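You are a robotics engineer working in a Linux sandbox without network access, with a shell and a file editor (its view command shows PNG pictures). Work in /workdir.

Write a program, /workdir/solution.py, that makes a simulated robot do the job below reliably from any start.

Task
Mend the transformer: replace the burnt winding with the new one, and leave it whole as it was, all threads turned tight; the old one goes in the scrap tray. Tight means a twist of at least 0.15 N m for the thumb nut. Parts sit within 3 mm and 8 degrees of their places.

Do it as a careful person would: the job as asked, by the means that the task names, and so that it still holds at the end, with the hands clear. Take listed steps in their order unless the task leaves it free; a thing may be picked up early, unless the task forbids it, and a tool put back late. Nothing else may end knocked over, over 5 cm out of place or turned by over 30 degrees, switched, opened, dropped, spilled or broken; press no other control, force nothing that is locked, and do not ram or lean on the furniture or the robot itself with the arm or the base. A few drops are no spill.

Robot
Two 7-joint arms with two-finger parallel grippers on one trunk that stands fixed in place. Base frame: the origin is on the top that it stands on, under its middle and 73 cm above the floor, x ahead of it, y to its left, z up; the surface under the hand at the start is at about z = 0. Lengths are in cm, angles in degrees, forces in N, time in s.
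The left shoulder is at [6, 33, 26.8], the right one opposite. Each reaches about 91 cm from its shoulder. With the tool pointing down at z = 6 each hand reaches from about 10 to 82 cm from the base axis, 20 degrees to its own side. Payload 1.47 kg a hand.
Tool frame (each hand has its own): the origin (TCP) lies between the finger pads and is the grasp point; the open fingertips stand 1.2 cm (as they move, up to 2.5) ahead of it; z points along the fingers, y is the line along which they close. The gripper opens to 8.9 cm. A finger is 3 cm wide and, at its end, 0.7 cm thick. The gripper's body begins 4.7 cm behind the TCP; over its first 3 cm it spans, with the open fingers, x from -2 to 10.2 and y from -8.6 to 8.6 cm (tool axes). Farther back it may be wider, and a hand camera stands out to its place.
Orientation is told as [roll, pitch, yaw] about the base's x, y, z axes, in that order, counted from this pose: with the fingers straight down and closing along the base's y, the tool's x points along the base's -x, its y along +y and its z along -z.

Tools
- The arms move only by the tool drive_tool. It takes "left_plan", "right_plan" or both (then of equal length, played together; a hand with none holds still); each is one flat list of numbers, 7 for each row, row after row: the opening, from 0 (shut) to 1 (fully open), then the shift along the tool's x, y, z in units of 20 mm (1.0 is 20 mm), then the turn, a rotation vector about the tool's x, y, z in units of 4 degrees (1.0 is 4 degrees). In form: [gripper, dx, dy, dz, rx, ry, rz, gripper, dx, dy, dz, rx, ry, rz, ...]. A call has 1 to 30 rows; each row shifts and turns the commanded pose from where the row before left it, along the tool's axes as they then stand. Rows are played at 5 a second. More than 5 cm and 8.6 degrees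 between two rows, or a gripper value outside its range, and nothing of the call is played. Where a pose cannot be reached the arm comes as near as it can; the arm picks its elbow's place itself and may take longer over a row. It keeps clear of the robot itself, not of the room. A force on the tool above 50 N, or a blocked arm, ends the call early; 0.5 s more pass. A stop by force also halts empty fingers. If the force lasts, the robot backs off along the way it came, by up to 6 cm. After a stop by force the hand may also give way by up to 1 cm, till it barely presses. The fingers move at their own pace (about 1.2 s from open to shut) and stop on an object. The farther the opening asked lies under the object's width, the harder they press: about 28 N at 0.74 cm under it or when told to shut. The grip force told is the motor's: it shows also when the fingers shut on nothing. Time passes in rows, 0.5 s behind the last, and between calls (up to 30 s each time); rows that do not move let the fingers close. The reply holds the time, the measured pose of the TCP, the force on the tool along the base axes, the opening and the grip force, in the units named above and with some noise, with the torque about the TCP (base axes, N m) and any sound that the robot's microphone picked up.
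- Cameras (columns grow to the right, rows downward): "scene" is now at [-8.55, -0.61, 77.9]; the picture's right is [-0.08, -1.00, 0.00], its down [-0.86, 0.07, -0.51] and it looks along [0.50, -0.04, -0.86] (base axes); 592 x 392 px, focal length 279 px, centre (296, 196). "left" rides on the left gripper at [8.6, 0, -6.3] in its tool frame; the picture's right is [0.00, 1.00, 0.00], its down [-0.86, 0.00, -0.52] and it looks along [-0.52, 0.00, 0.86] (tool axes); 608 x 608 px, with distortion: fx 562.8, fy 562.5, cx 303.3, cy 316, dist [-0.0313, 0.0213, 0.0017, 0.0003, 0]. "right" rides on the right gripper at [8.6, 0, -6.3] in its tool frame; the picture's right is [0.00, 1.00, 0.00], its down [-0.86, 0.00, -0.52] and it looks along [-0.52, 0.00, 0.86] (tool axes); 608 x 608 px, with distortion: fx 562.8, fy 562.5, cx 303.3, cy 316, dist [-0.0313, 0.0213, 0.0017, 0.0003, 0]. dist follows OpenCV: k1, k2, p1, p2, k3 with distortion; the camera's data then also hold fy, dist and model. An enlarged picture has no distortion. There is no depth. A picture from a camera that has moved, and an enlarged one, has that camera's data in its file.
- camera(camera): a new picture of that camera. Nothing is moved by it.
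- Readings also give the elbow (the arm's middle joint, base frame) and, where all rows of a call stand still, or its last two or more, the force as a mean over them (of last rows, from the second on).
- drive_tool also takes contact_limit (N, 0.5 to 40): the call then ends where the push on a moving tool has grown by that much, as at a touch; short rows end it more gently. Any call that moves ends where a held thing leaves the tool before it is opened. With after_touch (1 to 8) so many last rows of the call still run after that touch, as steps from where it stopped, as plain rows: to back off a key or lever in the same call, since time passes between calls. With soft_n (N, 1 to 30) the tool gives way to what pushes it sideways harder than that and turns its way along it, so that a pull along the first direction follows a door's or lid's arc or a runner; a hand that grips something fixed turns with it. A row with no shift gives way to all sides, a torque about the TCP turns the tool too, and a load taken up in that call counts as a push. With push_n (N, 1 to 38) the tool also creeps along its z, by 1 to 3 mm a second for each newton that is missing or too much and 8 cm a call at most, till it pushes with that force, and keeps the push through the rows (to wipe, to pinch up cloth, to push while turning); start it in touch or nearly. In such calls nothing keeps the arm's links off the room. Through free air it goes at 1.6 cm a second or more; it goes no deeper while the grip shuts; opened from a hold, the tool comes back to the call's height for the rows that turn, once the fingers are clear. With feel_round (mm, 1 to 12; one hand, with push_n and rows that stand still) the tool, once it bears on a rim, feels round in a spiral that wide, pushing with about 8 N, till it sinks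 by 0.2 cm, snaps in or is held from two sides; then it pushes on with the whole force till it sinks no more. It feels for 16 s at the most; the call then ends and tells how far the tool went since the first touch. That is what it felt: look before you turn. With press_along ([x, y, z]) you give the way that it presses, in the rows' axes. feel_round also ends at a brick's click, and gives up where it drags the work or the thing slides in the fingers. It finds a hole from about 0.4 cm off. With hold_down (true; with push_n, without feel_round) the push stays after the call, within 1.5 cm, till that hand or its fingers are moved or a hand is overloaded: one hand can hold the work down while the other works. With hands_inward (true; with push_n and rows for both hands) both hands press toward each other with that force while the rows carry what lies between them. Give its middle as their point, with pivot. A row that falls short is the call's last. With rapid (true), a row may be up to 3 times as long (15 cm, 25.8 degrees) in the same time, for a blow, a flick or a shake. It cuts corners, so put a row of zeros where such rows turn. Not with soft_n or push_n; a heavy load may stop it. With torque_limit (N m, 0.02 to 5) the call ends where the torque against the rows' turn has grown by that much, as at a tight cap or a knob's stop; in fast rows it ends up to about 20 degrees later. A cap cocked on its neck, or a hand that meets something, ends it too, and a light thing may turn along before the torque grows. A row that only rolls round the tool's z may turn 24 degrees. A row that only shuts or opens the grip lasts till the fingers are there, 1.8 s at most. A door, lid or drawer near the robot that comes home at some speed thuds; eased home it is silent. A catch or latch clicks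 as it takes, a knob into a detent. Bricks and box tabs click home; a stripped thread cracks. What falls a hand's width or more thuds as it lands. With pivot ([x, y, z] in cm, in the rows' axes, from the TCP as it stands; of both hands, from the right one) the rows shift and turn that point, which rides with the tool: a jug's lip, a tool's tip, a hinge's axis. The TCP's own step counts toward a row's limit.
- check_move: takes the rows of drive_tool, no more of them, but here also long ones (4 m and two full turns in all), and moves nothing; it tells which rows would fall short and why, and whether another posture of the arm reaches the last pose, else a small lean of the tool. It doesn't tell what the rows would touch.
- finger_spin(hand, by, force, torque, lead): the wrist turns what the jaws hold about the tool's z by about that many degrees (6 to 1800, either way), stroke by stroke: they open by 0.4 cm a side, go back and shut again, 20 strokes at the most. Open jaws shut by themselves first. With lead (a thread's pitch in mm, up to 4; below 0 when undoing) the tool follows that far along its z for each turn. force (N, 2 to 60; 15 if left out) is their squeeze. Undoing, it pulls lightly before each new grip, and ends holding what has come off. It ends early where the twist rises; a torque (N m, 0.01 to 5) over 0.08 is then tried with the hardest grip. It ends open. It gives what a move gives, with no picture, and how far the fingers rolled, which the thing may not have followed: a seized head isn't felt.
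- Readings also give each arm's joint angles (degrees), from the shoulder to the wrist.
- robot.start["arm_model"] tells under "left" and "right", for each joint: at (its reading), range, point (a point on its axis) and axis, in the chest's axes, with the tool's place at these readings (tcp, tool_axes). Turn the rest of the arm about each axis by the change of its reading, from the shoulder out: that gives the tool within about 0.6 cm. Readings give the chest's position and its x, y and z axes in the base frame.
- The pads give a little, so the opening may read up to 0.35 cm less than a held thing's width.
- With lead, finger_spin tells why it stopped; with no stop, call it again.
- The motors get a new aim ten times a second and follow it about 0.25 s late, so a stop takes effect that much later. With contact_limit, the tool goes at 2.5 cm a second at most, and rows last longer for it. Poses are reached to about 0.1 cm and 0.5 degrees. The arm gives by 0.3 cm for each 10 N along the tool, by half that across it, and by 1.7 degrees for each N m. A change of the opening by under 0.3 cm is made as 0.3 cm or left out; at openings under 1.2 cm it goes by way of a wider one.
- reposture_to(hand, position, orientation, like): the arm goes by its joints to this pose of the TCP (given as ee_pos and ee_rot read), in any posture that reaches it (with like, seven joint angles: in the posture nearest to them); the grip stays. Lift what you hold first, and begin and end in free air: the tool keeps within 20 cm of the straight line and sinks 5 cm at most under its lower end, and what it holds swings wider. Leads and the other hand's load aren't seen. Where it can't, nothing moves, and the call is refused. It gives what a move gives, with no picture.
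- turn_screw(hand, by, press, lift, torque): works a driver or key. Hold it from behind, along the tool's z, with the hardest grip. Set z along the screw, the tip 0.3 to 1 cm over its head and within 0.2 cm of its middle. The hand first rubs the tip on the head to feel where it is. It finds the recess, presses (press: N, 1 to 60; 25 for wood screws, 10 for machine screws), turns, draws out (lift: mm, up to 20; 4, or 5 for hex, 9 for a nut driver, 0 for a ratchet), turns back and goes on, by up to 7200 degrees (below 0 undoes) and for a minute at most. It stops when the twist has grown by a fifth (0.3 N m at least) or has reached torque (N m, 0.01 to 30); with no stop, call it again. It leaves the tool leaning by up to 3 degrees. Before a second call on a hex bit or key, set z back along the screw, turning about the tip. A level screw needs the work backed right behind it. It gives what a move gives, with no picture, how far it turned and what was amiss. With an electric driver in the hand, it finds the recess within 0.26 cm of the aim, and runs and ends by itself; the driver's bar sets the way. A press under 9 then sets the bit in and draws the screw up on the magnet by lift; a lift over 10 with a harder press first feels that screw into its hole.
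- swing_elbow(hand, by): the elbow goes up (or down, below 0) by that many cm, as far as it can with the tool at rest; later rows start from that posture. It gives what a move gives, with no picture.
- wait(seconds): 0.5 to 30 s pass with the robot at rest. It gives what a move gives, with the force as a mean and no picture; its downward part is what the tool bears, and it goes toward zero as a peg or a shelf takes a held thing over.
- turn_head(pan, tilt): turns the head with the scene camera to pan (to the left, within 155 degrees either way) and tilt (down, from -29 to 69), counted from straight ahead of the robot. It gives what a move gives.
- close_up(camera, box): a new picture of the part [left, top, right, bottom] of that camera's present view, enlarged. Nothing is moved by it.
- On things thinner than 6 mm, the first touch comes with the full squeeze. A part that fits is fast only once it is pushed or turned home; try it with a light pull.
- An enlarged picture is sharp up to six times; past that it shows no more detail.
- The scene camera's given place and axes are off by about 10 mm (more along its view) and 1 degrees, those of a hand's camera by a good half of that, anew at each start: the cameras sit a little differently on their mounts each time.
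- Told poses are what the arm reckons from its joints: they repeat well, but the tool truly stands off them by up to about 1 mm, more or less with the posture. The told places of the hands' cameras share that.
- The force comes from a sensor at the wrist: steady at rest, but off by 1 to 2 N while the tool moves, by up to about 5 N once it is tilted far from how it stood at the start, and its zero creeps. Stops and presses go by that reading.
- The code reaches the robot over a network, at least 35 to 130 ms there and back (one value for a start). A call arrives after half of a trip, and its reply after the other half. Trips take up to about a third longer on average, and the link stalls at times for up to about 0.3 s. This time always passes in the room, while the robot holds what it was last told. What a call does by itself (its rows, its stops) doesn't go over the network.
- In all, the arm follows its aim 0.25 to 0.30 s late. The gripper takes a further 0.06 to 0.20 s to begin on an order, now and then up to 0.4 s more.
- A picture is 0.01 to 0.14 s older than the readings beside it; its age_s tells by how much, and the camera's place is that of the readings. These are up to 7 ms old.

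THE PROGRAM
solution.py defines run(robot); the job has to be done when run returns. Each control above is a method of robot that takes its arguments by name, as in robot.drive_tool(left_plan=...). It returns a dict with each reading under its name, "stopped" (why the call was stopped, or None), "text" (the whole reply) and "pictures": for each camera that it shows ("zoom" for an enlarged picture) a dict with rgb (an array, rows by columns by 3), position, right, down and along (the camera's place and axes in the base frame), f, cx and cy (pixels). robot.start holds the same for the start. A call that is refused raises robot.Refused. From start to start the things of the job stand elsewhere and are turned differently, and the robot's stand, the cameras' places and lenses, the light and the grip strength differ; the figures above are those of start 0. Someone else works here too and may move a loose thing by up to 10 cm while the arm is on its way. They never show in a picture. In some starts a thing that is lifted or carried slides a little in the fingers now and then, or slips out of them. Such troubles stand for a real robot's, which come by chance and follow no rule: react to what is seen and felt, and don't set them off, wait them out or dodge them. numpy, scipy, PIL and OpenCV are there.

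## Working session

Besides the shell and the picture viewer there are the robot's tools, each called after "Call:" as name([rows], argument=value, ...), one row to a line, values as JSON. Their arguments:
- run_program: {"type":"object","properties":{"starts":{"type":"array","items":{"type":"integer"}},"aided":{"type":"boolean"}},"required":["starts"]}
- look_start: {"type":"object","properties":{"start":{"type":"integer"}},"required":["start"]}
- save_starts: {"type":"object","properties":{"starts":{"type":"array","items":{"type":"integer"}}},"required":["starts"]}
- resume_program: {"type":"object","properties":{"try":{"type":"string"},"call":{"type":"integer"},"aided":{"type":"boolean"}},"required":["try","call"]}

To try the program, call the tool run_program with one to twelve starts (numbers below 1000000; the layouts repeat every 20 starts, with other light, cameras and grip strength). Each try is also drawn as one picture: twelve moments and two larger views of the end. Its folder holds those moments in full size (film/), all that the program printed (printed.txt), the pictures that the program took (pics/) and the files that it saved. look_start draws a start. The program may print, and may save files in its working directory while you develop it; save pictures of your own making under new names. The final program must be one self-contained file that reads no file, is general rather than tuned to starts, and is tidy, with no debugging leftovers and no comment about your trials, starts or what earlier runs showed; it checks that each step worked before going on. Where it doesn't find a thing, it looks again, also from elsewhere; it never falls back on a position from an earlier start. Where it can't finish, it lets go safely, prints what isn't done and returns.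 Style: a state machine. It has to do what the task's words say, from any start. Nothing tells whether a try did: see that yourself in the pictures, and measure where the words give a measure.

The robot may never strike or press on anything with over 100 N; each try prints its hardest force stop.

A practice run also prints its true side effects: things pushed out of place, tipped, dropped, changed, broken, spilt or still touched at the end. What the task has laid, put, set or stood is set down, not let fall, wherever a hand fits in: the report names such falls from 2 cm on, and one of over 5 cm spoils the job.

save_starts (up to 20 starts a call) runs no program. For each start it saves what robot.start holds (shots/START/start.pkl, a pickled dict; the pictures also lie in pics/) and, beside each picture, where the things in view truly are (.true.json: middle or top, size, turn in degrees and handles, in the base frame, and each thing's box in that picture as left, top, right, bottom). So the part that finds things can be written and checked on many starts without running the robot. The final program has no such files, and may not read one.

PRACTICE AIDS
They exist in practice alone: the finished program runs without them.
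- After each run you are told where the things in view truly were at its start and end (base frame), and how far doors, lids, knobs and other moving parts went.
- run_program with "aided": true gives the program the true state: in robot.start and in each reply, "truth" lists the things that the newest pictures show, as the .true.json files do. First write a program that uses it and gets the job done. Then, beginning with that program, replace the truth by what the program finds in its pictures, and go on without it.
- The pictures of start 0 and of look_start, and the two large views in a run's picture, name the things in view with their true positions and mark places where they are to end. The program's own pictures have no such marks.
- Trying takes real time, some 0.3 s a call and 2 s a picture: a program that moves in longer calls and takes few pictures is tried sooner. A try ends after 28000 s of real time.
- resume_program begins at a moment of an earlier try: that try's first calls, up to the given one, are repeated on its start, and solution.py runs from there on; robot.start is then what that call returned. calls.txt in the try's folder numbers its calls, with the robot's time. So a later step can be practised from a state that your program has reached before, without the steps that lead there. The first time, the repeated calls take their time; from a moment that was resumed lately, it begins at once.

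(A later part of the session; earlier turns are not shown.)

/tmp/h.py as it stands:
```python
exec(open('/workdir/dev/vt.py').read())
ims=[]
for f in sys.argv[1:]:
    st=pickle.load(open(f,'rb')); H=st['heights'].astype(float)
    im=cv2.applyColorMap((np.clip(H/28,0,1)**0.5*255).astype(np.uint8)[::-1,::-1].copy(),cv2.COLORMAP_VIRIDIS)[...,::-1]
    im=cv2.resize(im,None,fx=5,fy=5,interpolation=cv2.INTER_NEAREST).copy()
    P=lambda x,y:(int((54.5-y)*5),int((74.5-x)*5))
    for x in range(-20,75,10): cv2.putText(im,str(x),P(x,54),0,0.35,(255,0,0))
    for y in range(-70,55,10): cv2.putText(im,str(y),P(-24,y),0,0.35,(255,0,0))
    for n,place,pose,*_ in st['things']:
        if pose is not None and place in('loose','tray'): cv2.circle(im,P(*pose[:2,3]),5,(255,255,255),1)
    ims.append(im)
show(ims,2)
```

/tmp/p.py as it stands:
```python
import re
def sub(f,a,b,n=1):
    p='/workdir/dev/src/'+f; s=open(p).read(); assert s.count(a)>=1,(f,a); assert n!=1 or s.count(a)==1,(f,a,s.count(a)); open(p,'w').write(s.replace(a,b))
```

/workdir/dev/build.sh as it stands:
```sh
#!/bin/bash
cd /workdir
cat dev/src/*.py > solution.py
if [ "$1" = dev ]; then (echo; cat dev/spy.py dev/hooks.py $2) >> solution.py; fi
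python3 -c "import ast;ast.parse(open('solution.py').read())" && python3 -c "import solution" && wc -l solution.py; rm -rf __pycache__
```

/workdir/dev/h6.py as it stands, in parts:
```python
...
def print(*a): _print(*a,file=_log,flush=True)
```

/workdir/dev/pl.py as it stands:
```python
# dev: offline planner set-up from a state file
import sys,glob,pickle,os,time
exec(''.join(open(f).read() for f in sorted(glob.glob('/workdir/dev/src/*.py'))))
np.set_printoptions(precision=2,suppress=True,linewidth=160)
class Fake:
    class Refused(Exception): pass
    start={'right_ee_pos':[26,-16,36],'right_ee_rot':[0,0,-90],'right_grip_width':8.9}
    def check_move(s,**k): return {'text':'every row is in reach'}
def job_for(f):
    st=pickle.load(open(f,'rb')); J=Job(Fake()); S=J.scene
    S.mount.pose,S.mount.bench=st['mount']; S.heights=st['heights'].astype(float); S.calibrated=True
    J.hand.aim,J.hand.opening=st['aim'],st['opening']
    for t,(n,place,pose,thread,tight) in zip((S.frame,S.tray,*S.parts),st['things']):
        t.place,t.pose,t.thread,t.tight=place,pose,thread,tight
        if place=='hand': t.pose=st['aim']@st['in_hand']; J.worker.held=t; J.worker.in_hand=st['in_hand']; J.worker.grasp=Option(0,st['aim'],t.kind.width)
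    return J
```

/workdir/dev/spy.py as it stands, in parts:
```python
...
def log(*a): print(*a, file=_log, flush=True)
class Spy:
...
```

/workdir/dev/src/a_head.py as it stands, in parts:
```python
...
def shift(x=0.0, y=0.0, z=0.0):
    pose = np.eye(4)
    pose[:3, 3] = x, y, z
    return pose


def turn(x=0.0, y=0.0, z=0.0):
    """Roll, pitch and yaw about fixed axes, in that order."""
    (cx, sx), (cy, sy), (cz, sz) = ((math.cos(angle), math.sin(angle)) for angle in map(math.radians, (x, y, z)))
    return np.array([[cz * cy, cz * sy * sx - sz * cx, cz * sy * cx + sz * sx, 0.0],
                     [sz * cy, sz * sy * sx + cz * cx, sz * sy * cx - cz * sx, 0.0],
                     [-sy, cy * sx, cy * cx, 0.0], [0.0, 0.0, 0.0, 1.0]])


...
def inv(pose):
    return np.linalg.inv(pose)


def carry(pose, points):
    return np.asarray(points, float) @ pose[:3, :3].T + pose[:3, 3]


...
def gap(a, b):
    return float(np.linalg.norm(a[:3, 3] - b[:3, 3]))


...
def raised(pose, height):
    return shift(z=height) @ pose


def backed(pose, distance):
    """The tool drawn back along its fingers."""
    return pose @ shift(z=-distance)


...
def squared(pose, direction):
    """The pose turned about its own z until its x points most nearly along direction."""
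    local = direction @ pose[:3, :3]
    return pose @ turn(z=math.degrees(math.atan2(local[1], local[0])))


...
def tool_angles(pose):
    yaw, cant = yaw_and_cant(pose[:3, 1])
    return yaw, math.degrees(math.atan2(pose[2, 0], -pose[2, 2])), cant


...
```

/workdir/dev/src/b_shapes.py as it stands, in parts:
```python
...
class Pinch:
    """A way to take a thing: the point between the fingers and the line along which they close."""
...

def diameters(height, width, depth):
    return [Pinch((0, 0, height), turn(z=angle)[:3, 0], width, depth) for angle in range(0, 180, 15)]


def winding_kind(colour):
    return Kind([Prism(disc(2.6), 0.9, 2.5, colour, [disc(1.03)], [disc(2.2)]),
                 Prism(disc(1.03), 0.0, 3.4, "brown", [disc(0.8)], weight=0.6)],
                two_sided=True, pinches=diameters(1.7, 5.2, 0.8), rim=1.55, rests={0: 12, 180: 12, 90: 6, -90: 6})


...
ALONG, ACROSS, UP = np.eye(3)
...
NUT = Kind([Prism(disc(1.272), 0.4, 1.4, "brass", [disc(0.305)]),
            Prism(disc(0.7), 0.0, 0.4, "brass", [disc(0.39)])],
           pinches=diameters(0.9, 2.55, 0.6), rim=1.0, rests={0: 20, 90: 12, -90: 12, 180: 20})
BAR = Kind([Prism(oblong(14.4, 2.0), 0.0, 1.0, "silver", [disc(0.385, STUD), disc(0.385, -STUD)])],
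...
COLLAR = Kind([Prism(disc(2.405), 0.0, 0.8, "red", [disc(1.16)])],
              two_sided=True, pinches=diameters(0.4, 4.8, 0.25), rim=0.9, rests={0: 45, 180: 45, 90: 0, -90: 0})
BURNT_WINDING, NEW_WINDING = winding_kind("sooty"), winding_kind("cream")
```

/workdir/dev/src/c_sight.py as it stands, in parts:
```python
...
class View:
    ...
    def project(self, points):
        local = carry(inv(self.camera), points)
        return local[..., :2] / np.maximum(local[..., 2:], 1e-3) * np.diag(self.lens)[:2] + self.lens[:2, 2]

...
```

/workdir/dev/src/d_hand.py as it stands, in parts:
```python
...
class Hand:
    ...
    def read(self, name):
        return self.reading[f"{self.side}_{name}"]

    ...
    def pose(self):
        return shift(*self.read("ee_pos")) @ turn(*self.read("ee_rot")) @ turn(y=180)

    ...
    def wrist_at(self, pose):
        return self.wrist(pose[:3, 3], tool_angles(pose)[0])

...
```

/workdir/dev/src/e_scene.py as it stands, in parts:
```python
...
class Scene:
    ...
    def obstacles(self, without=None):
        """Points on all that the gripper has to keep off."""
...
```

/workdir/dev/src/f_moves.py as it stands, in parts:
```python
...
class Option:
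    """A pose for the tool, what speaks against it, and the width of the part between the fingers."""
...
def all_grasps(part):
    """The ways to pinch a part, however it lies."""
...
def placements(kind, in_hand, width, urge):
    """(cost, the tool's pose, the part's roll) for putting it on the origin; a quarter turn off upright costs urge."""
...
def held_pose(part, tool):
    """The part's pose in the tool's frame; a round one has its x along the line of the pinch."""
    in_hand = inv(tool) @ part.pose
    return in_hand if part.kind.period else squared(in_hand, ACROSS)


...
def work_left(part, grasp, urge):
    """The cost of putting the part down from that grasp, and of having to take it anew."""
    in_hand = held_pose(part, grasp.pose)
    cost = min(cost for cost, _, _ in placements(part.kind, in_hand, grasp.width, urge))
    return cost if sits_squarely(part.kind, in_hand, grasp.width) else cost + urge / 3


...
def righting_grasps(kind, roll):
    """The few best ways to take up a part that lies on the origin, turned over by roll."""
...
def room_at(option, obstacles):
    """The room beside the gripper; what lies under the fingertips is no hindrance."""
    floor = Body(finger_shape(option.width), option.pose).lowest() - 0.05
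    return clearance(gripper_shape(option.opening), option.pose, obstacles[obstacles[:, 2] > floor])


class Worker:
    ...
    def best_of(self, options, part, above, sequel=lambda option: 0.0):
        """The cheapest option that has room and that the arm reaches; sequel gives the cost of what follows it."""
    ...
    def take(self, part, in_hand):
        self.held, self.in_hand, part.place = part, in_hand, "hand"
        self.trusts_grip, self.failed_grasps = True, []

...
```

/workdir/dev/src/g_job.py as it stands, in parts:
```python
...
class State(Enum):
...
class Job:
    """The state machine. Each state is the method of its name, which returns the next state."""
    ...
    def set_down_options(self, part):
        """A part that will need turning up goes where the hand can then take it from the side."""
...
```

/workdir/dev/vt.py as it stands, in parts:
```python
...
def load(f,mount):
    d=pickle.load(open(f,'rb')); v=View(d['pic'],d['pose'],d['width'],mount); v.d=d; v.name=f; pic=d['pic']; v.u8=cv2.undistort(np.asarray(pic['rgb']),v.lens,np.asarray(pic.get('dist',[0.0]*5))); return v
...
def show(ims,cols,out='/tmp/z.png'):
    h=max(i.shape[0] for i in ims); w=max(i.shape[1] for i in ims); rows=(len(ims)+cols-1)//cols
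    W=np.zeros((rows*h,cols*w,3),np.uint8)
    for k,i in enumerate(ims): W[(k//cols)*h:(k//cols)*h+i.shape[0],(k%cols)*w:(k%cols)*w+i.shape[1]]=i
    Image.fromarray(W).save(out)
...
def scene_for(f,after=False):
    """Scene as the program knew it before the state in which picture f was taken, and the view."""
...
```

```bash
cd /workdir; python3 /tmp/h.py runs/032_start71/s0332_pick.pkl; cp /tmp/z.png /tmp/z1.png; cat > /tmp/b.py <<'E'
exec(open('/workdir/dev/vt.py').read())
ims=[]
for f in sys.argv[1:]:
    S,v=scene_for(f); ims.append(v.u8)
show(ims,2)
E
python3 /tmp/b.py runs/032_start71/v04[4-7]_search.pkl
cat > /tmp/c.py <<'E'
exec(open('/workdir/dev/pl.py').read())
J=job_for('runs/032_start71/s0332_pick.pkl'); S=J.scene; part=S.parts[-2]; W=J.worker
ob=S.obstacles(part); best={}
for g in all_grasps(part):
    r=room_at(g,ob); k=tuple(np.round(tool_angles(g.pose)).astype(int))
    if k not in best or r>best[k][0]: best[k]=(round(r,2),round(J.hand.wrist_at(g.pose)),g.pose[:3,3],g.play)
for k,v in sorted(best.items(),key=lambda kv:-kv[1][0])[:30]: print(k,v)
E
python3 /tmp/c.py
```

```text
(np.int64(141), np.int64(15), np.int64(15)) (0.53, 131, array([4.79, 8.16, 3.5 ]), 0.7)
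(np.int64(-39), np.int64(60), np.int64(-15)) (0.46, -52, array([6.38, 6.86, 3.47]), 0.7)
(np.int64(141), np.int64(0), np.int64(15)) (0.2, 130, array([5.24, 7.74, 3.34]), 0.7)
(np.int64(141), np.int64(-10), np.int64(15)) (0.2, 130, array([5.56, 7.51, 3.43]), 0.7)
(np.int64(141), np.int64(-20), np.int64(15)) (0.2, 130, array([5.  , 8.08, 3.74]), 0.7)
(np.int64(-39), np.int64(0), np.int64(-15)) (0.2, -50, array([5.24, 7.74, 3.34]), 0.7)
(np.int64(-39), np.int64(-10), np.int64(-15)) (0.2, -50, array([5.5 , 7.56, 3.42]), 0.7)
(np.int64(-39), np.int64(15), np.int64(-15)) (0.2, -50, array([5.21, 7.85, 3.56]), 0.7)
(np.int64(-39), np.int64(45), np.int64(-15)) (0.13, -51, array([5.94, 7.32, 3.76]), 1.3)
(np.int64(141), np.int64(-29), np.int64(15)) (0.1, 130, array([5.65, 7.47, 3.52]), 0.7)
(np.int64(-39), np.int64(30), np.int64(-15)) (0.1, -51, array([5.68, 7.45, 3.51]), 0.7)
(np.int64(-39), np.int64(45), np.int64(0)) (-0.37, -51, array([5.82, 6.56, 3.45]), 0.7)
(np.int64(-39), np.int64(60), np.int64(0)) (-0.37, -51, array([6.01, 6.4 , 3.55]), 0.7)
(np.int64(-39), np.int64(30), np.int64(0)) (-0.95, -51, array([6.29, 6.18, 2.99]), 1.3)
(np.int64(141), np.int64(-29), np.int64(0)) (-0.99, 129, array([6.27, 6.2 , 3.02]), 0.7)
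(np.int64(141), np.int64(15), np.int64(0)) (-1.0, 131, array([4.41, 7.7 , 3.58]), 0.7)
(np.int64(-39), np.int64(60), np.int64(15)) (-1.06, -50, array([5.64, 5.95, 3.47]), 0.7)
(np.int64(-39), np.int64(-20), np.int64(-15)) (-1.3, -50, array([5.6 , 7.62, 3.85]), 0.7)
(np.int64(141), np.int64(-20), np.int64(0)) (-1.33, 128, array([6.44, 6.06, 3.09]), 0.7)
(np.int64(141), np.int64(0), np.int64(0)) (-1.37, 129, array([5.86, 6.53, 3.66]), 0.7)
(np.int64(-39), np.int64(0), np.int64(0)) (-1.37, -51, array([5.86, 6.53, 3.66]), 0.7)
(np.int64(-39), np.int64(-10), np.int64(0)) (-1.43, -50, array([5.59, 6.74, 3.35]), 0.7)
(np.int64(-39), np.int64(15), np.int64(0)) (-1.46, -50, array([5.27, 7.  , 3.09]), 1.3)
(np.int64(141), np.int64(-10), np.int64(0)) (-1.6, 129, array([5.68, 6.67, 3.01]), 1.3)
(np.int64(141), np.int64(30), np.int64(15)) (-1.72, 130, array([5.24, 7.92, 3.87]), 0.7)
(np.int64(-39), np.int64(45), np.int64(15)) (-1.72, -50, array([4.99, 6.44, 3.59]), 1.3)
(np.int64(141), np.int64(-29), np.int64(-15)) (-1.88, 131, array([4.5 , 6.73, 3.87]), 0.7)
(np.int64(-39), np.int64(30), np.int64(15)) (-2.14, -49, array([4.92, 6.51, 3.51]), 1.3)
(np.int64(-39), np.int64(-20), np.int64(0)) (-2.16, -50, array([5.17, 7.09, 3.94]), 0.7)
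(np.int64(-39), np.int64(-29), np.int64(-15)) (-2.18, -49, array([4.89, 8.09, 3.52]), 1.3)
```

View /tmp/z.png

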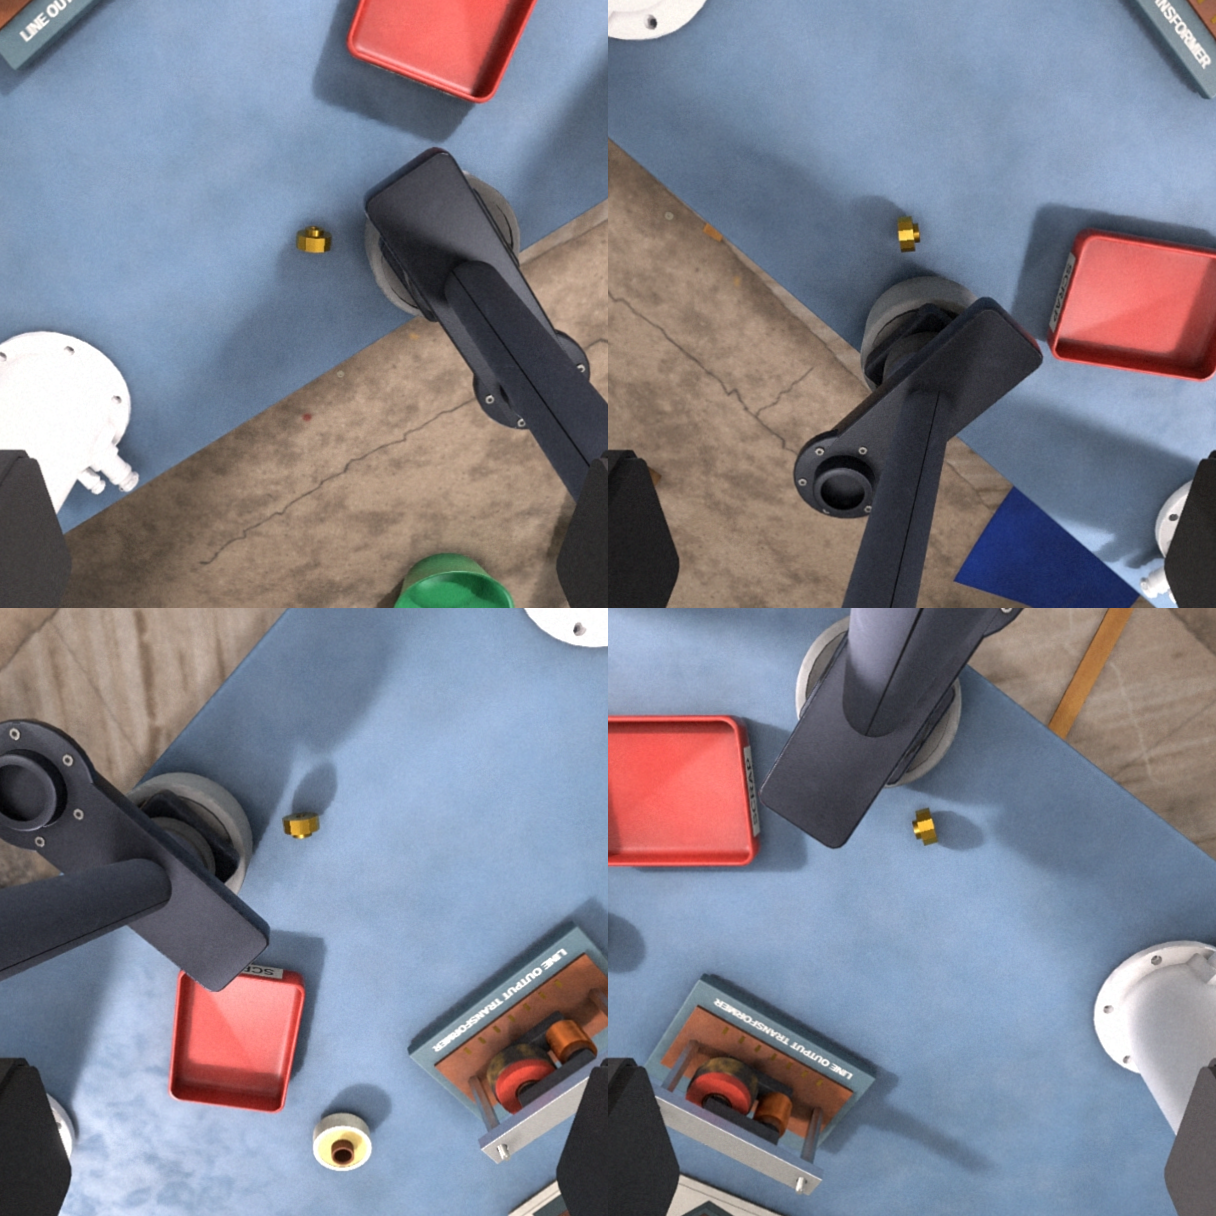

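View /tmp/z1.png

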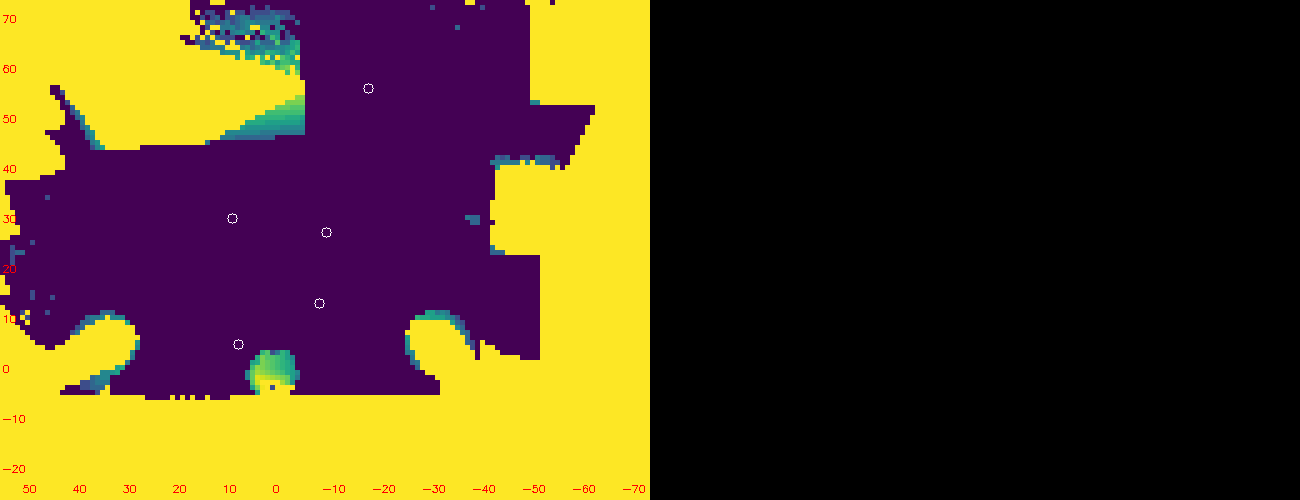

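```bash
cd /workdir; cat > /tmp/e.py <<'E'
exec(open('/tmp/p.py').read())
sub('b_shapes.py','''def diameters(height, width, depth):
    return [Pinch((0, 0, height), turn(z=angle)[:3, 0], width, depth) for angle in range(0, 180, 15)]
''','''def round_pinches(height, width, depth, length):
    """Across a round thing at that height or, last of all, by its two ends."""
    return [*(Pinch((0, 0, height), turn(z=angle)[:3, 0], width, depth) for angle in range(0, 180, 15)),
            Pinch((0, 0, length / 2), UP, length, depth)]
''')
sub('b_shapes.py','''two_sided=True, pinches=diameters(1.7, 5.2, 0.8), rim=1.55, rests={0: 12, 180: 12, 90: 6, -90: 6})''','''two_sided=True, pinches=round_pinches(1.7, 5.2, 0.8, 3.4), rim=1.55,
                rests={0: 12, 180: 12, 90: 6, -90: 6})''')
sub('b_shapes.py','pinches=diameters(0.9, 2.55, 0.6)','pinches=round_pinches(0.9, 2.55, 0.6, 1.4)')
sub('b_shapes.py','''two_sided=True, pinches=diameters(0.4, 4.8, 0.25), rim=0.9, rests=''','''two_sided=True, pinches=round_pinches(0.4, 4.8, 0.25, 0.8), rim=0.9,
              rests=''')
sub('f_moves.py','''    """The part's pose in the tool's frame; a round one has its x along the line of the pinch."""
    in_hand = inv(tool) @ part.pose
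    return in_hand if part.kind.period else squared(in_hand, ACROSS)
''','''    """The part's pose in the tool's frame; a round one has its x square to the fingers."""
    in_hand = inv(tool) @ part.pose
    return in_hand if part.kind.period else squared(in_hand, ACROSS if abs(in_hand[1, 2]) < 0.7 else ALONG)
''')
E
python3 /tmp/e.py; sed -i 's/^for k,v in sorted/for k,v in sorted/; s/print(k,v)/print(list(map(int,k)),v)/; s/\[:30\]/[:10]/' /tmp/c.py; cat >> /tmp/c.py <<'E'
g=W.best_of(all_grasps(part),part,lambda p:backed(p,5),lambda g:work_left(part,g,300)); print(g.pose[:3,3],tool_angles(g.pose),g.width,g.cost,work_left(part,g,300))
W.grasp=g; W.take(part,held_pose(part,g.pose)); J.thing=part
for c,t,r in placements(part.kind,W.in_hand,g.width,300): print(round(c),np.round(tool_angles(t)),r)
o=W.best_of(J.set_down_options(part),part,lambda p:raised(p,4)); print(o.pose[:3,3],tool_angles(o.pose),o.cost,o.then and (tool_angles(o.then.pose),o.then.width))
for kind in (NUT,NEW_WINDING,COLLAR):
    for roll in (90,-90,180):
        print(roll,[(np.round(tool_angles(g.pose)).tolist(),g.width,round(g.cost)) for g in righting_grasps(kind,roll)])
E
python3 /tmp/c.py; head -5 runs/032_start71/calls.txt | cut -c1-200; grep -E '^ *33[0-6]' runs/032_start71/calls.txt | cut -c1-160; cat /tmp/c1.txt /tmp/c2.txt | grep -c OK;  cat /tmp/c1.txt /tmp/c2.txt | grep -E 'BAD|clamp|rror'
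```

```text
[51, 60, 0] (2.0, -141, array([6.07, 8.45, 3.02]), 1.3)
[-129, -10, 0] (2.0, 39, array([6.03, 8.4 , 2.92]), 1.3)
[-129, -20, 0] (2.0, 39, array([5.92, 8.27, 3.05]), 1.3)
[-129, -29, 0] (2.0, 39, array([6.16, 8.56, 3.03]), 1.3)
[51, 45, 0] (1.45, -141, array([5.8 , 8.12, 3.46]), 0.7)
[-129, 0, 0] (0.91, 39, array([5.83, 8.16, 3.67]), 0.7)
[141, 15, 15] (0.53, 131, array([4.79, 8.16, 3.5 ]), 0.7)
[-39, 60, -15] (0.46, -52, array([6.38, 6.86, 3.47]), 0.7)
[141, 0, 15] (0.2, 130, array([5.24, 7.74, 3.34]), 0.7)
[141, -10, 15] (0.2, 130, array([5.56, 7.51, 3.43]), 0.7)
[5.25 7.44 3.14] (-129.01647877421806, -9.999999999999996, -3.508354649267438e-15) 1.4 39.849623113198604 409.0
3500 [-0. -0.  0.] 0
363 [180.   0.  12.] -90
336 [180.   0.   6.] -90
309 [180.   0.  -0.] -90
336 [180.   0.  -6.] -90
363 [180.   0. -12.] -90
[12.9  12.83  3.17] (149.73140332685486, 3.444798460143128e-16, -2.0288400460599143e-15) 348.4079032505988 ((-120.26859667314513, -20.00000000000001, 0.0), 2.55)
90 [([90.0, -20.0, 0.0], 2.55, 0), ([-90.0, 60.0, 0.0], 2.55, 11), ([90.0, -10.0, 0.0], 2.55, 11), ([90.0, -29.0, 0.0], 2.55, 21)]
-90 [([-90.0, -20.0, 0.0], 2.55, 0), ([-90.0, -10.0, 0.0], 2.55, 11), ([90.0, 60.0, 0.0], 2.55, 11), ([-90.0, -29.0, 0.0], 2.55, 21)]
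180 [([-90.0, 60.0, 0.0], 2.55, 0)]
90 [([-90.0, 60.0, 0.0], 5.2, 0), ([-90.0, -29.0, 0.0], 5.2, 13), ([-90.0, -20.0, 0.0], 5.2, 26), ([-90.0, -29.0, 15.0], 5.2, 35)]
-90 [([-90.0, 60.0, 0.0], 5.2, 0), ([-90.0, -29.0, 0.0], 5.2, 13), ([-90.0, -20.0, 0.0], 5.2, 26), ([-90.0, -29.0, -15.0], 5.2, 35)]
180 [([-90.0, -0.0, 0.0], 5.2, 0), ([-90.0, -10.0, 0.0], 5.2, 42), ([-90.0, 15.0, 0.0], 5.2, 54), ([-90.0, -20.0, 0.0], 5.2, 64)]
90 [([-90.0, -29.0, 0.0], 4.8, 0), ([-90.0, 60.0, 0.0], 4.8, 16), ([-90.0, -29.0, 15.0], 4.8, 22), ([-90.0, -29.0, -15.0], 4.8, 22)]
-90 [([90.0, -29.0, 0.0], 4.8, 0), ([-90.0, 60.0, 0.0], 4.8, 16), ([-90.0, -29.0, -15.0], 4.8, 22), ([90.0, -29.0, 15.0], 4.8, 22)]
180 [([-90.0, -0.0, 0.0], 4.8, 0), ([-90.0, -10.0, 0.0], 4.8, 67), ([-90.0, 15.0, 0.0], 4.8, 79), ([-90.0, -20.0, 0.0], 4.8, 91)]
1 1.2 s drive_tool
2 2.7 s drive_tool
3 3.5 s drive_tool
4 5.4 s drive_tool
5 10.5 s reposture_to
330 572.6 s check_move
331 577.1 s drive_tool
332 577.2 s camera
333 580.7 s drive_tool
334 581.9 s drive_tool
335 585.5 s reposture_to
336 587.2 s check_move
39
028_start14/v023 clamp bar [31.0, -2.9, 0.5] 0 views 4 / 4 OK  err 0.09 lean 0 [0.84, 0.84] 3.0s
032_start43/v065 clamp bar [20.2, 11.8, 1.0] 90 views 4 / 4 OK  err 0.19 lean 90 [0.78, 0.75] 3.4s
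032_start43/v096 clamp bar [20.2, 11.8, 1.0] 90 views 4 / 4 OK  err 0.40 lean 90 [0.75, 0.74] 3.4s
032_start43/v130 clamp bar [20.2, 11.8, 1.0] 90 views 4 / 4 OK  err 0.21 lean 90 [0.79, 0.72] 3.4s
032_start43/v174 clamp bar [20.2, 11.8, 1.0] 90 views 4 / 4 OK  err 0.20 lean 90 [0.79, 0.73] 3.4s
032_start43/v208 clamp bar [20.2, 11.8, 1.0] 90 views 4 / 4 OK  err 0.18 lean 90 [0.76, 0.76] 3.4s
032_start43/v257 clamp bar [20.2, 11.8, 1.0] 90 views 4 / 4 OK  err 0.20 lean 90 [0.79, 0.79] 3.3s
032_start43/v307 clamp bar [20.2, 11.8, 1.0] 90 views 4 / 4 OK  err 0.19 lean 90 [0.79, 0.75] 3.3s
```

```bash
cd /workdir; cat > /tmp/b2.py <<'E'
exec(open('/workdir/dev/vt.py').read())
ims=[]
for f in sys.argv[1:]:
    S,v=scene_for(f); T=[t for t in v.d['truth'] if t['name']=='clamp bar']
    if not T: continue
    t=T[0]; print(f,t)
    P=shift(*t['centre'])@turn(z=t['yaw'])
    for x in (-6,6):
        p=v.project(carry(P,[x,0,0])); 
        im=cv2.getRectSubPix(v.u8,(70,70),tuple(map(float,p)))
        ims.append(cv2.resize(((im/255)**0.7*255).astype(np.uint8),None,fx=4,fy=4,interpolation=cv2.INTER_CUBIC))
show(ims,6)
E
python3 /tmp/b2.py runs/032_start60/v02[5-8]_search.pkl runs/032_start43/v06[5-8]_search.pkl runs/028_start4/v02[3-6]_search.pkl
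```

```text
runs/032_start60/v025_search.pkl {'name': 'clamp bar', 'centre': [41.4, -27.3, 1.0], 'size': [14.4, 2.0, 1.0], 'yaw': -85.0, 'tilt': 90, 'foot_top_z': [0.0, 2.0]}
runs/032_start60/v026_search.pkl {'name': 'clamp bar', 'centre': [41.4, -27.3, 1.0], 'size': [14.4, 2.0, 1.0], 'yaw': -85.0, 'tilt': 90, 'foot_top_z': [0.0, 2.0]}
runs/032_start60/v027_search.pkl {'name': 'clamp bar', 'centre': [41.4, -27.3, 1.0], 'size': [14.4, 2.0, 1.0], 'yaw': -85.0, 'tilt': 90, 'foot_top_z': [0.0, 2.0]}
runs/032_start60/v028_search.pkl {'name': 'clamp bar', 'centre': [41.4, -27.3, 1.0], 'size': [14.4, 2.0, 1.0], 'yaw': -85.0, 'tilt': 90, 'foot_top_z': [0.0, 2.0]}
runs/032_start43/v065_search.pkl {'name': 'clamp bar', 'centre': [20.2, 11.8, 1.0], 'size': [14.4, 2.0, 1.0], 'yaw': -87.0, 'tilt': 90, 'foot_top_z': [0.0, 2.0]}
runs/032_start43/v066_search.pkl {'name': 'clamp bar', 'centre': [20.2, 11.8, 1.0], 'size': [14.4, 2.0, 1.0], 'yaw': -87.0, 'tilt': 90, 'foot_top_z': [0.0, 2.0]}
runs/032_start43/v067_search.pkl {'name': 'clamp bar', 'centre': [20.2, 11.8, 1.0], 'size': [14.4, 2.0, 1.0], 'yaw': -87.0, 'tilt': 90, 'foot_top_z': [0.0, 2.0]}
runs/032_start43/v068_search.pkl {'name': 'clamp bar', 'centre': [20.2, 11.8, 1.0], 'size': [14.4, 2.0, 1.0], 'yaw': -87.0, 'tilt': 90, 'foot_top_z': [0.0, 2.0]}
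runs/028_start4/v023_search.pkl {'name': 'clamp bar', 'centre': [41.2, 3.8, 0.5], 'size': [14.4, 2.0, 1.0], 'yaw': -91.0, 'tilt': 180, 'foot_top_z': [0.0, 1.0]}
runs/028_start4/v024_search.pkl {'name': 'clamp bar', 'centre': [41.2, 3.8, 0.5], 'size': [14.4, 2.0, 1.0], 'yaw': -91.0, 'tilt': 180, 'foot_top_z': [0.0, 1.0]}
runs/028_start4/v025_search.pkl {'name': 'clamp bar', 'centre': [41.2, 3.8, 0.5], 'size': [14.4, 2.0, 1.0], 'yaw': -91.0, 'tilt': 180, 'foot_top_z': [0.0, 1.0]}
runs/028_start4/v026_search.pkl {'name': 'clamp bar', 'centre': [41.2, 3.8, 0.5], 'size': [14.4, 2.0, 1.0], 'yaw': -91.0, 'tilt': 180, 'foot_top_z': [0.0, 1.0]}
```

View /tmp/z.png

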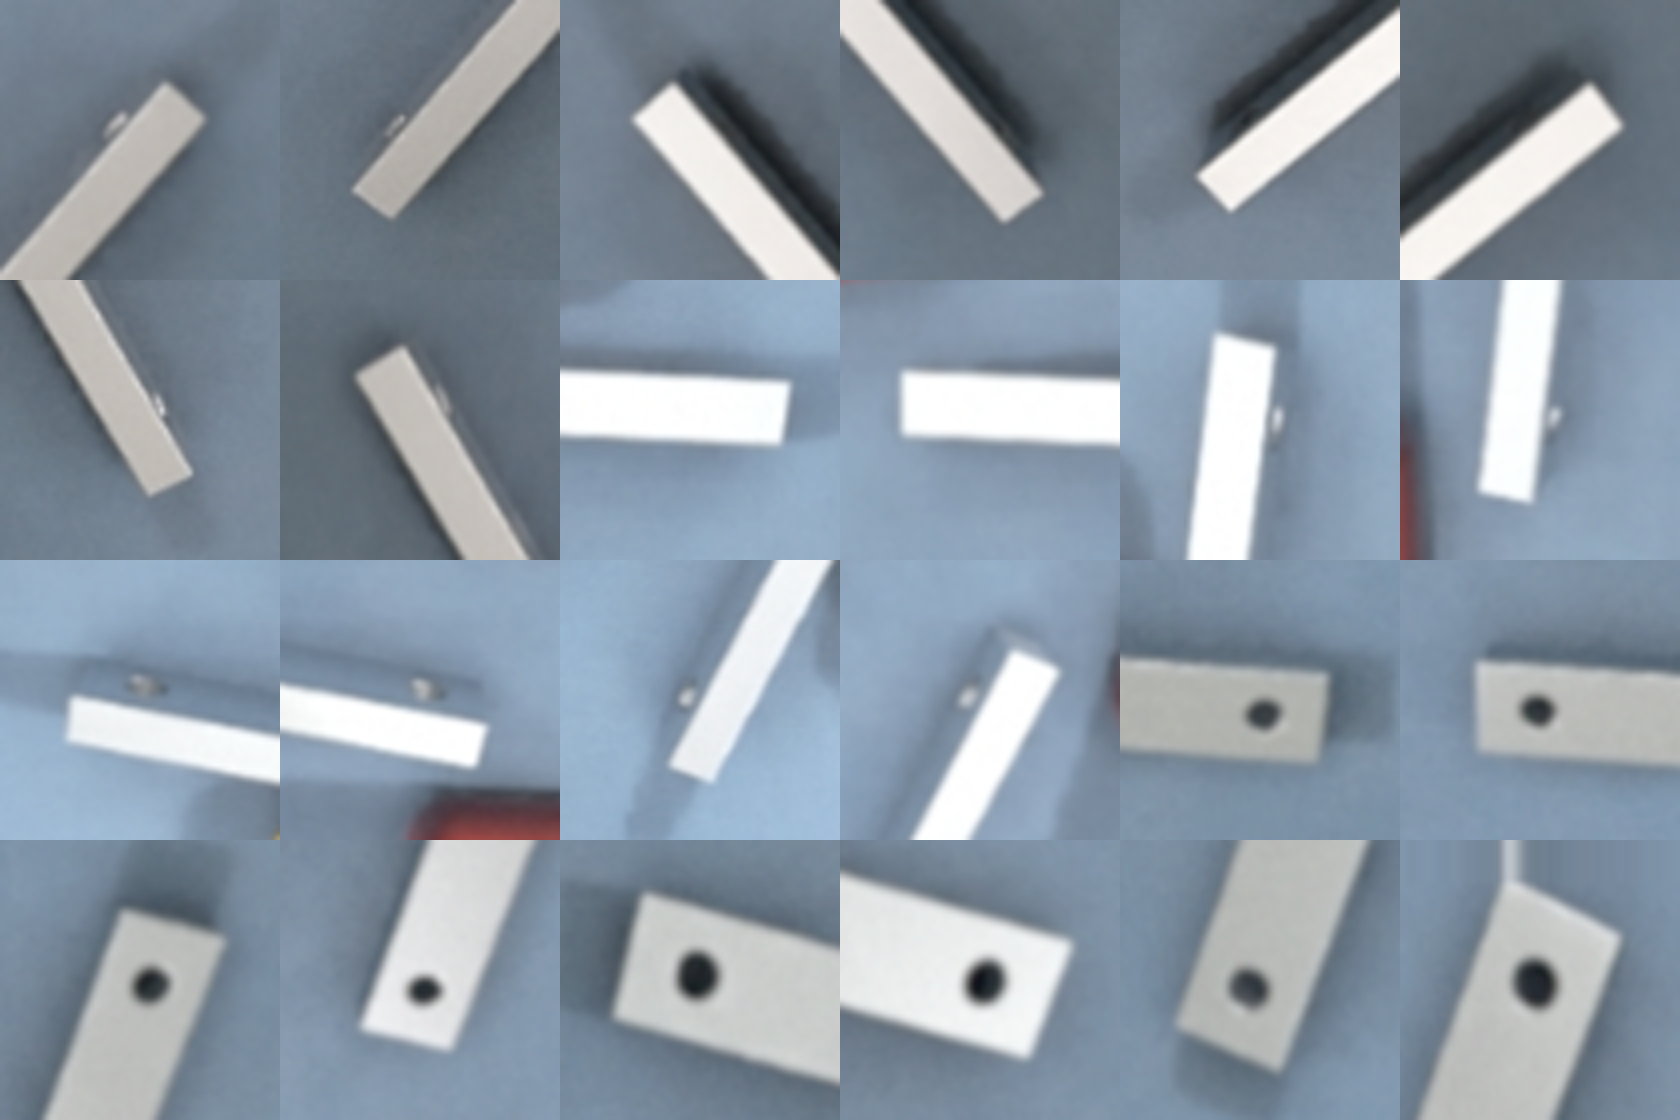

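```bash
cd /workdir; cat > dev/resume.py <<'E'
# ---- dev only: go on from the saved state (among RESUME) whose hand pose is the present one
def run(robot):
    global _spy
    import resource
    _spy=Spy(robot); job=Job(_spy); S=job.scene
    st=min((pickle.load(open('/workdir/runs/'+f,'rb')) for f in RESUME),key=lambda st:gap(st['aim'],job.hand.pose))
    S.mount.pose,S.mount.bench=st['mount']; S.heights=st['heights'].astype(float); S.calibrated=True
    job.hand.aim,job.hand.opening=st['aim'],st['opening']; job.stowed=True
    for t,(n,place,pose,thread,tight) in zip((S.frame,S.tray,*S.parts),st['things']):
        t.place,t.pose,t.thread,t.tight=place,pose,thread,tight
        if place=='hand':
            t.pose=st['aim']@st['in_hand']; job.worker.held=t; job.worker.in_hand=st['in_hand']
            job.worker.grasp=Option(0,st['aim'],min((p.width for p in t.kind.pinches),key=lambda w:abs(w-job.hand.width)))
    job.scrapped=S.burnt.place=='tray'
    Job.stow=lambda self:State.CHOOSE
    job.run(); log('end real %.0f cpu %.0f mem %d'%(time.time()-_t0,time.process_time(),resource.getrusage(0).ru_maxrss/1e3))
E
echo "RESUME=['032_start71/s0332_pick.pkl','032_start60/s0242_search.pkl','032_start43/s0452_search.pkl']" > /tmp/r.py; dev/build.sh dev "dev/resume.py /tmp/r.py"; cat /tmp/c1.txt /tmp/c2.txt | grep -c OK;  cat /tmp/c1.txt /tmp/c2.txt | grep -E 'BAD|clamp|rror'; cat /tmp/c1.txt /tmp/c2.txt | awk '{t=$NF+0; if (t>6) print}'; pgrep -f t13
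```

```text
2098 solution.py
43
028_start14/v023 clamp bar [31.0, -2.9, 0.5] 0 views 4 / 4 OK  err 0.09 lean 0 [0.84, 0.84] 3.0s
032_start43/v065 clamp bar [20.2, 11.8, 1.0] 90 views 4 / 4 OK  err 0.19 lean 90 [0.78, 0.75] 3.4s
032_start43/v096 clamp bar [20.2, 11.8, 1.0] 90 views 4 / 4 OK  err 0.40 lean 90 [0.75, 0.74] 3.4s
032_start43/v130 clamp bar [20.2, 11.8, 1.0] 90 views 4 / 4 OK  err 0.21 lean 90 [0.79, 0.72] 3.4s
032_start43/v174 clamp bar [20.2, 11.8, 1.0] 90 views 4 / 4 OK  err 0.20 lean 90 [0.79, 0.73] 3.4s
032_start43/v208 clamp bar [20.2, 11.8, 1.0] 90 views 4 / 4 OK  err 0.18 lean 90 [0.76, 0.76] 3.4s
032_start43/v257 clamp bar [20.2, 11.8, 1.0] 90 views 4 / 4 OK  err 0.20 lean 90 [0.79, 0.79] 3.3s
032_start43/v307 clamp bar [20.2, 11.8, 1.0] 90 views 4 / 4 OK  err 0.19 lean 90 [0.79, 0.75] 3.3s
028_start14/v010 scrap tray [19.2, -15.8, 1.3] 0 views 4 / 4 OK  err 0.06 lean 1 [0.73, 0.72, 0.72] 6.3s
028_start19/v025 first thumb nut [7.8, 14.8, 0.7] 180 views 4 / 4 OK  err 0.06 lean 180 [0.7, 0.7, 0.7] 22.9s
028_start19/v040 first thumb nut [23.0, 33.0, 0.7] 180 views 3 / 3 OK  err 0.16 lean 180 [0.73, 0.73, 0.73] 14.5s
028_start19/v046 first thumb nut [32.4, 28.9, 1.3] 90 views 4 / 4 OK  err 0.19 lean 90 [0.69] 17.7s
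21593
21595
```

Call:
resume_program(try="032_start71", call=332, aided=true)

```text
start 71: the program ran to its end; ended at 1373 s after 477 calls; force stops 0; side effects: none; picture: runs/033_start71/film.png
truly, at the start (base frame, cm): copper coil middle [30.8, 10.2, 5.1], turned -90.0 degrees; new winding middle [28.0, -10.9, 1.7], turned -21.0 degrees; red insulating collar middle [30.8, 5.8, 6.3], turned -90.0 degrees; upper ferrite core middle [30.8, 8.0, 6.8], turned -90.0 degrees; clamp bar middle [30.8, 8.0, 9.1], turned -90.0 degrees; thumb nut middle [30.8, 14.0, 10.3], turned -90.0 degrees; thumb nut middle [30.8, 2.0, 10.3], turned -90.0 degrees; burnt winding middle [30.8, 5.8, 5.1], turned -90.0 degrees; leaflet middle [55.5, 15.1, 13.3], turned -86.0 degrees; transformer frame middle [30.8, 8.0, 5.3], turned -90.0 degrees
truly, at the end (base frame, cm): copper coil middle [30.7, 10.1, 5.1], turned -90.0 degrees; new winding middle [30.7, 5.8, 5.1], turned 16.0 degrees; red insulating collar middle [30.7, 5.8, 6.3], turned -89.0 degrees; upper ferrite core middle [30.7, 8.0, 6.8], turned -90.0 degrees; clamp bar middle [30.7, 8.0, 9.1], turned -90.0 degrees; thumb nut middle [30.8, 14.0, 10.3], turned -27.0 degrees; thumb nut middle [30.7, 2.0, 10.3], turned 17.0 degrees; burnt winding middle [13.7, -9.5, 2.1], turned -114.0 degrees; transformer frame middle [30.7, 8.0, 5.3], turned -90.0 degrees; leaflet middle [55.5, 15.1, 13.3], turned -86.0 degrees; scrap tray middle [13.7, -9.5, 1.3], turned -145.0 degrees
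pick: the first thumb nut is not where it was
pick: the first thumb nut is not where it was
```

```bash
cd /workdir; grep -E '^==|^!!|@@|#' runs/033_start71/log.txt | head -70 | cut -c1-250
```

```text
== pick first thumb nut call=0 real=213
   # best 1.8s [5.25,7.44,3.14] [-129.02,-10.00,-0.00] w 1.40 play 1.3 cost 40 wrist 40 room 1.18
   # confirm True [0.83] first thumb nut mid=[5.05,7.20,1.35] yaw=-128.7 lean=90.0 TRUE [5.1, 7.1, 1.3] yaw=51.0 tilt=90 err=[-0.05,0.10,0.05]
== set_down first thumb nut call=11 real=224
   # best 1.0s [12.90,12.83,3.17] [149.73,0.00,-0.00] w 1.40 play 1.3 cost 348 wrist 112 room 2.00
   # grip True [0.84, 0.9] in_hand [-0.12,0.68,1.99] tilt [-0.03,-89.75] first thumb nut mid=[12.82,12.94,5.72] yaw=-30.1 lean=90.3 TRUE [12.9, 12.8, 5.8] yaw=-31.0 tilt=91 err=[-0.08,0.14,-0.08]
   # touch first thumb nut above -0.07
== search first thumb nut call=19 real=235
   # confirm True [0.81] transformer mid=[30.70,8.06,5.29] yaw=-90.1 lean=0.0 TRUE [30.8, 8.0, 5.3] yaw=-90.0 tilt=0 err=[-0.10,0.06,-0.01]
   # candidates first thumb nut 1.7s [0.75, 0.74, 0.74, 0.73, 0.62, 0.62] ['first thumb nut mid=[12.92,12.80,1.27] yaw=149.8 lean=90.0 TRUE [13.0, 12.7, 1.3] yaw=-30.0 tilt=90 err=[-0.08,0.10,-0.03]']
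== pick first thumb nut call=31 real=246
   # best 1.6s [13.72,14.17,3.04] [-120.16,-20.00,0.00] w 2.55 play 1.3 cost 72 wrist 21 room 2.00
   # confirm True [0.92] first thumb nut mid=[12.95,12.84,1.29] yaw=150.2 lean=90.0 TRUE [13.0, 12.7, 1.3] yaw=-30.0 tilt=90 err=[-0.05,0.14,-0.01]
== set_down first thumb nut call=42 real=255
   # best 0.8s [22.61,25.55,2.68] [-105.15,60.04,-0.00] w 2.55 play 1.3 cost 138 wrist -1 room 2.00
   # grip True [0.78, 0.51] in_hand [-1.75,-0.11,2.40] tilt [68.54,0.22] first thumb nut mid=[22.83,26.87,5.26] yaw=-15.0 lean=8.5 TRUE [23.0, 26.8, 5.2] yaw=29.0 tilt=8 err=[-0.17,0.07,0.06]
   # touch first thumb nut above 0.10
== search first thumb nut call=50 real=263
   # confirm True [0.78] transformer mid=[30.70,8.04,5.26] yaw=-90.3 lean=0.1 TRUE [30.8, 8.0, 5.3] yaw=-90.0 tilt=0 err=[-0.10,0.04,-0.04]
   # candidates first thumb nut 1.7s [0.82, 0.82, 0.8, 0.6, 0.6, 0.6] ['first thumb nut mid=[22.99,26.92,0.70] yaw=82.1 lean=0.0 TRUE [23.1, 26.8, 0.7] yaw=29.0 tilt=0 err=[-0.11,0.12,0.00]']
== pick clamp bar call=62 real=274
   # best 0.0s [30.70,8.04,11.24] [-90.26,-0.00,0.00] w 2.00 play 1.3 cost 0 wrist -31 room 2.00
   # confirm True [0.77] transformer mid=[30.71,8.05,5.23] yaw=-90.2 lean=0.2 TRUE [30.8, 8.0, 5.3] yaw=-90.0 tilt=0 err=[-0.09,0.05,-0.07]
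   # seated [0.77, 0.75] clamp bar mid=[30.71,8.05,9.03] yaw=-90.2 lean=0.5 TRUE [30.8, 8.0, 9.1] yaw=-90.0 tilt=0 err=[-0.09,0.05,-0.07]
== set_down clamp bar call=70 real=281
   # best 0.2s [19.00,8.98,2.65] [-90.17,0.50,-0.03] w 2.00 play 1.3 cost 23 wrist -17 room 2.00
   # grip True [0.75] in_hand [0.00,-0.05,2.72] tilt [-1.11,-0.25] clamp bar mid=[18.95,9.02,5.02] yaw=-90.1 lean=1.2 TRUE [19.0, 8.9, 5.3] yaw=-90.0 tilt=0 err=[-0.05,0.12,-0.28]
   # touch clamp bar above -0.09
== pick upper core call=77 real=286
   # best 0.0s [30.71,8.06,9.75] [-90.17,-0.00,0.00] w 1.80 play 1.3 cost 0 wrist -31 room 2.00
   # confirm True [0.81] transformer mid=[30.70,8.08,5.25] yaw=-90.2 lean=0.1 TRUE [30.8, 8.0, 5.3] yaw=-90.0 tilt=0 err=[-0.10,0.08,-0.05]
   # seated [0.81, 0.82] upper core mid=[30.70,8.06,6.76] yaw=-90.1 lean=0.2 TRUE [30.8, 8.0, 6.8] yaw=-90.0 tilt=0 err=[-0.10,0.06,-0.04]
== set_down upper core call=85 real=292
   # best 0.3s [37.00,-8.99,4.80] [-90.15,-0.21,-0.09] w 1.80 play 1.3 cost 28 wrist -52 room 2.00
   # grip True [0.76] in_hand [0.06,-0.05,4.70] tilt [-0.62,-0.74] upper core mid=[36.84,-9.03,6.47] yaw=-90.2 lean=0.8 TRUE [36.9, -9.1, 6.4] yaw=-90.0 tilt=1 err=[-0.06,0.07,0.07]
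   # touch upper core above 0.08
== pick collar call=92 real=297
   # best 0.1s [30.70,5.88,8.32] [-90.15,-0.00,0.00] w 4.80 play 1.3 cost 0 wrist -32 room 2.00
   # confirm True [0.83] transformer mid=[30.69,8.04,5.24] yaw=-90.0 lean=0.2 TRUE [30.8, 8.0, 5.3] yaw=-90.0 tilt=0 err=[-0.11,0.04,-0.06]
   # seated [0.83, 0.93] collar mid=[30.67,5.84,6.31] yaw=-89.9 lean=0.3 TRUE [30.7, 5.8, 6.3] yaw=-90.0 tilt=0 err=[-0.03,0.04,0.01]
== set_down collar call=100 real=303
   # best 0.3s [11.01,10.99,2.44] [-90.01,0.19,-0.19] w 4.80 play 1.3 cost 33 wrist -6 room 2.00
   # grip True [0.92] in_hand [0.02,-0.11,2.40] tilt [0.12,-0.35] collar mid=[10.93,11.03,4.97] yaw=0.0 lean=0.6 TRUE [11.0, 10.9, 4.9] yaw=-90.0 tilt=1 err=[-0.07,0.13,0.07]
   # touch collar above 0.05
== pick burnt winding call=107 real=308
   # best 0.1s [30.70,5.84,6.50] [-120.01,-0.00,0.00] w 5.20 play 1.3 cost 0 wrist -2 room 0.95
   # confirm True [0.82] transformer mid=[30.73,8.08,5.31] yaw=-90.1 lean=0.1 TRUE [30.8, 8.0, 5.3] yaw=-90.0 tilt=0 err=[-0.07,0.08,0.01]
   # seated [0.82, 0.91] burnt winding mid=[30.71,5.86,5.14] yaw=-90.1 lean=0.1 TRUE [30.7, 5.8, 5.1] yaw=-90.0 tilt=0 err=[0.01,0.06,0.04]
== set_down burnt winding call=115 real=314
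   # best 0.1s [13.69,-9.41,3.52] [-144.67,0.46,-0.31] w 5.20 play 1.3 cost 10 wrist 37 room 1.85
   # grip True [0.76] in_hand [-0.03,-0.11,3.09] tilt [-0.12,0.17] burnt winding mid=[13.60,-9.36,13.67] yaw=-54.8 lean=1.0 TRUE [13.6, -9.4, 13.7] yaw=-115.0 tilt=1 err=[0.00,0.04,-0.03]
   # confirm True [0.78] scrap tray mid=[13.68,-9.44,1.20] yaw=35.5 lean=0.1 TRUE [13.7, -9.5, 1.3] yaw=-145.0 tilt=0 err=[-0.02,0.06,-0.10]
   # touch burnt winding above 0.04
== pick new winding call=122 real=321
   # best 0.1s [27.94,-10.78,3.13] [-157.27,-0.00,0.00] w 5.20 play 1.3 cost 19 wrist 23 room 2.00
   # confirm True [0.91] new winding mid=[28.01,-10.78,1.75] yaw=-169.1 lean=0.0 TRUE [28.0, -10.9, 1.7] yaw=-21.0 tilt=0 err=[0.01,0.12,0.05]
== insert new winding call=129 real=326
   # best 0.1s [30.72,5.87,6.56] [-120.14,0.08,0.06] w 5.20 play 1.3 cost 0 wrist -2 room 0.96
   # confirm True [0.85] transformer mid=[30.74,8.08,5.25] yaw=-90.1 lean=0.2 TRUE [30.8, 8.0, 5.3] yaw=-90.0 tilt=0 err=[-0.06,0.08,-0.05]
   # grip True [0.81] in_hand [0.03,-0.11,3.12] tilt [0.01,0.08] new winding mid=[30.65,6.00,13.64] yaw=-29.9 lean=0.2 TRUE [30.7, 5.9, 13.6] yaw=16.0 tilt=0 err=[-0.05,0.10,0.04]
   # confirm True [0.75] transformer mid=[30.75,8.07,5.28] yaw=-90.1 lean=0.1 TRUE [30.8, 8.0, 5.3] yaw=-90.0 tilt=0 err=[-0.05,0.07,-0.02]
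   # grip True [0.78] in_hand [0.02,-0.10,3.11] tilt [-0.11,0.05] new winding mid=[30.73,5.86,7.34] yaw=-29.9 lean=0.3 TRUE [30.7, 5.8, 7.3] yaw=16.0 tilt=0 err=[0.03,0.06,0.04]
   # touch new winding above 0.07
   # confirm True [0.83] transformer mid=[30.73,8.09,5.26] yaw=-90.1 lean=0.1 TRUE [30.8, 8.0, 5.3] yaw=-90.0 tilt=0 err=[-0.07,0.09,-0.04]
   # seated [0.83, 0.92] new winding mid=[30.77,5.91,5.13] yaw=-89.9 lean=0.2 TRUE [30.8, 5.8, 5.1] yaw=16.0 tilt=0 err=[-0.03,0.11,0.03]
== pick collar call=140 real=335
   # best 0.1s [11.04,10.95,2.44] [-91.35,-0.00,0.00] w 4.80 play 1.3 cost 19 wrist -5 room 2.00
   # confirm True [0.9] collar mid=[11.07,10.97,0.46] yaw=-32.8 lean=0.1 TRUE [11.1, 10.8, 0.4] yaw=-90.0 tilt=0 err=[-0.03,0.17,0.06]
== insert collar call=147 real=340
   # best 0.0s [30.73,5.89,8.33] [-90.06,-0.12,0.07] w 4.80 play 1.3 cost 0 wrist -32 room 2.00
```

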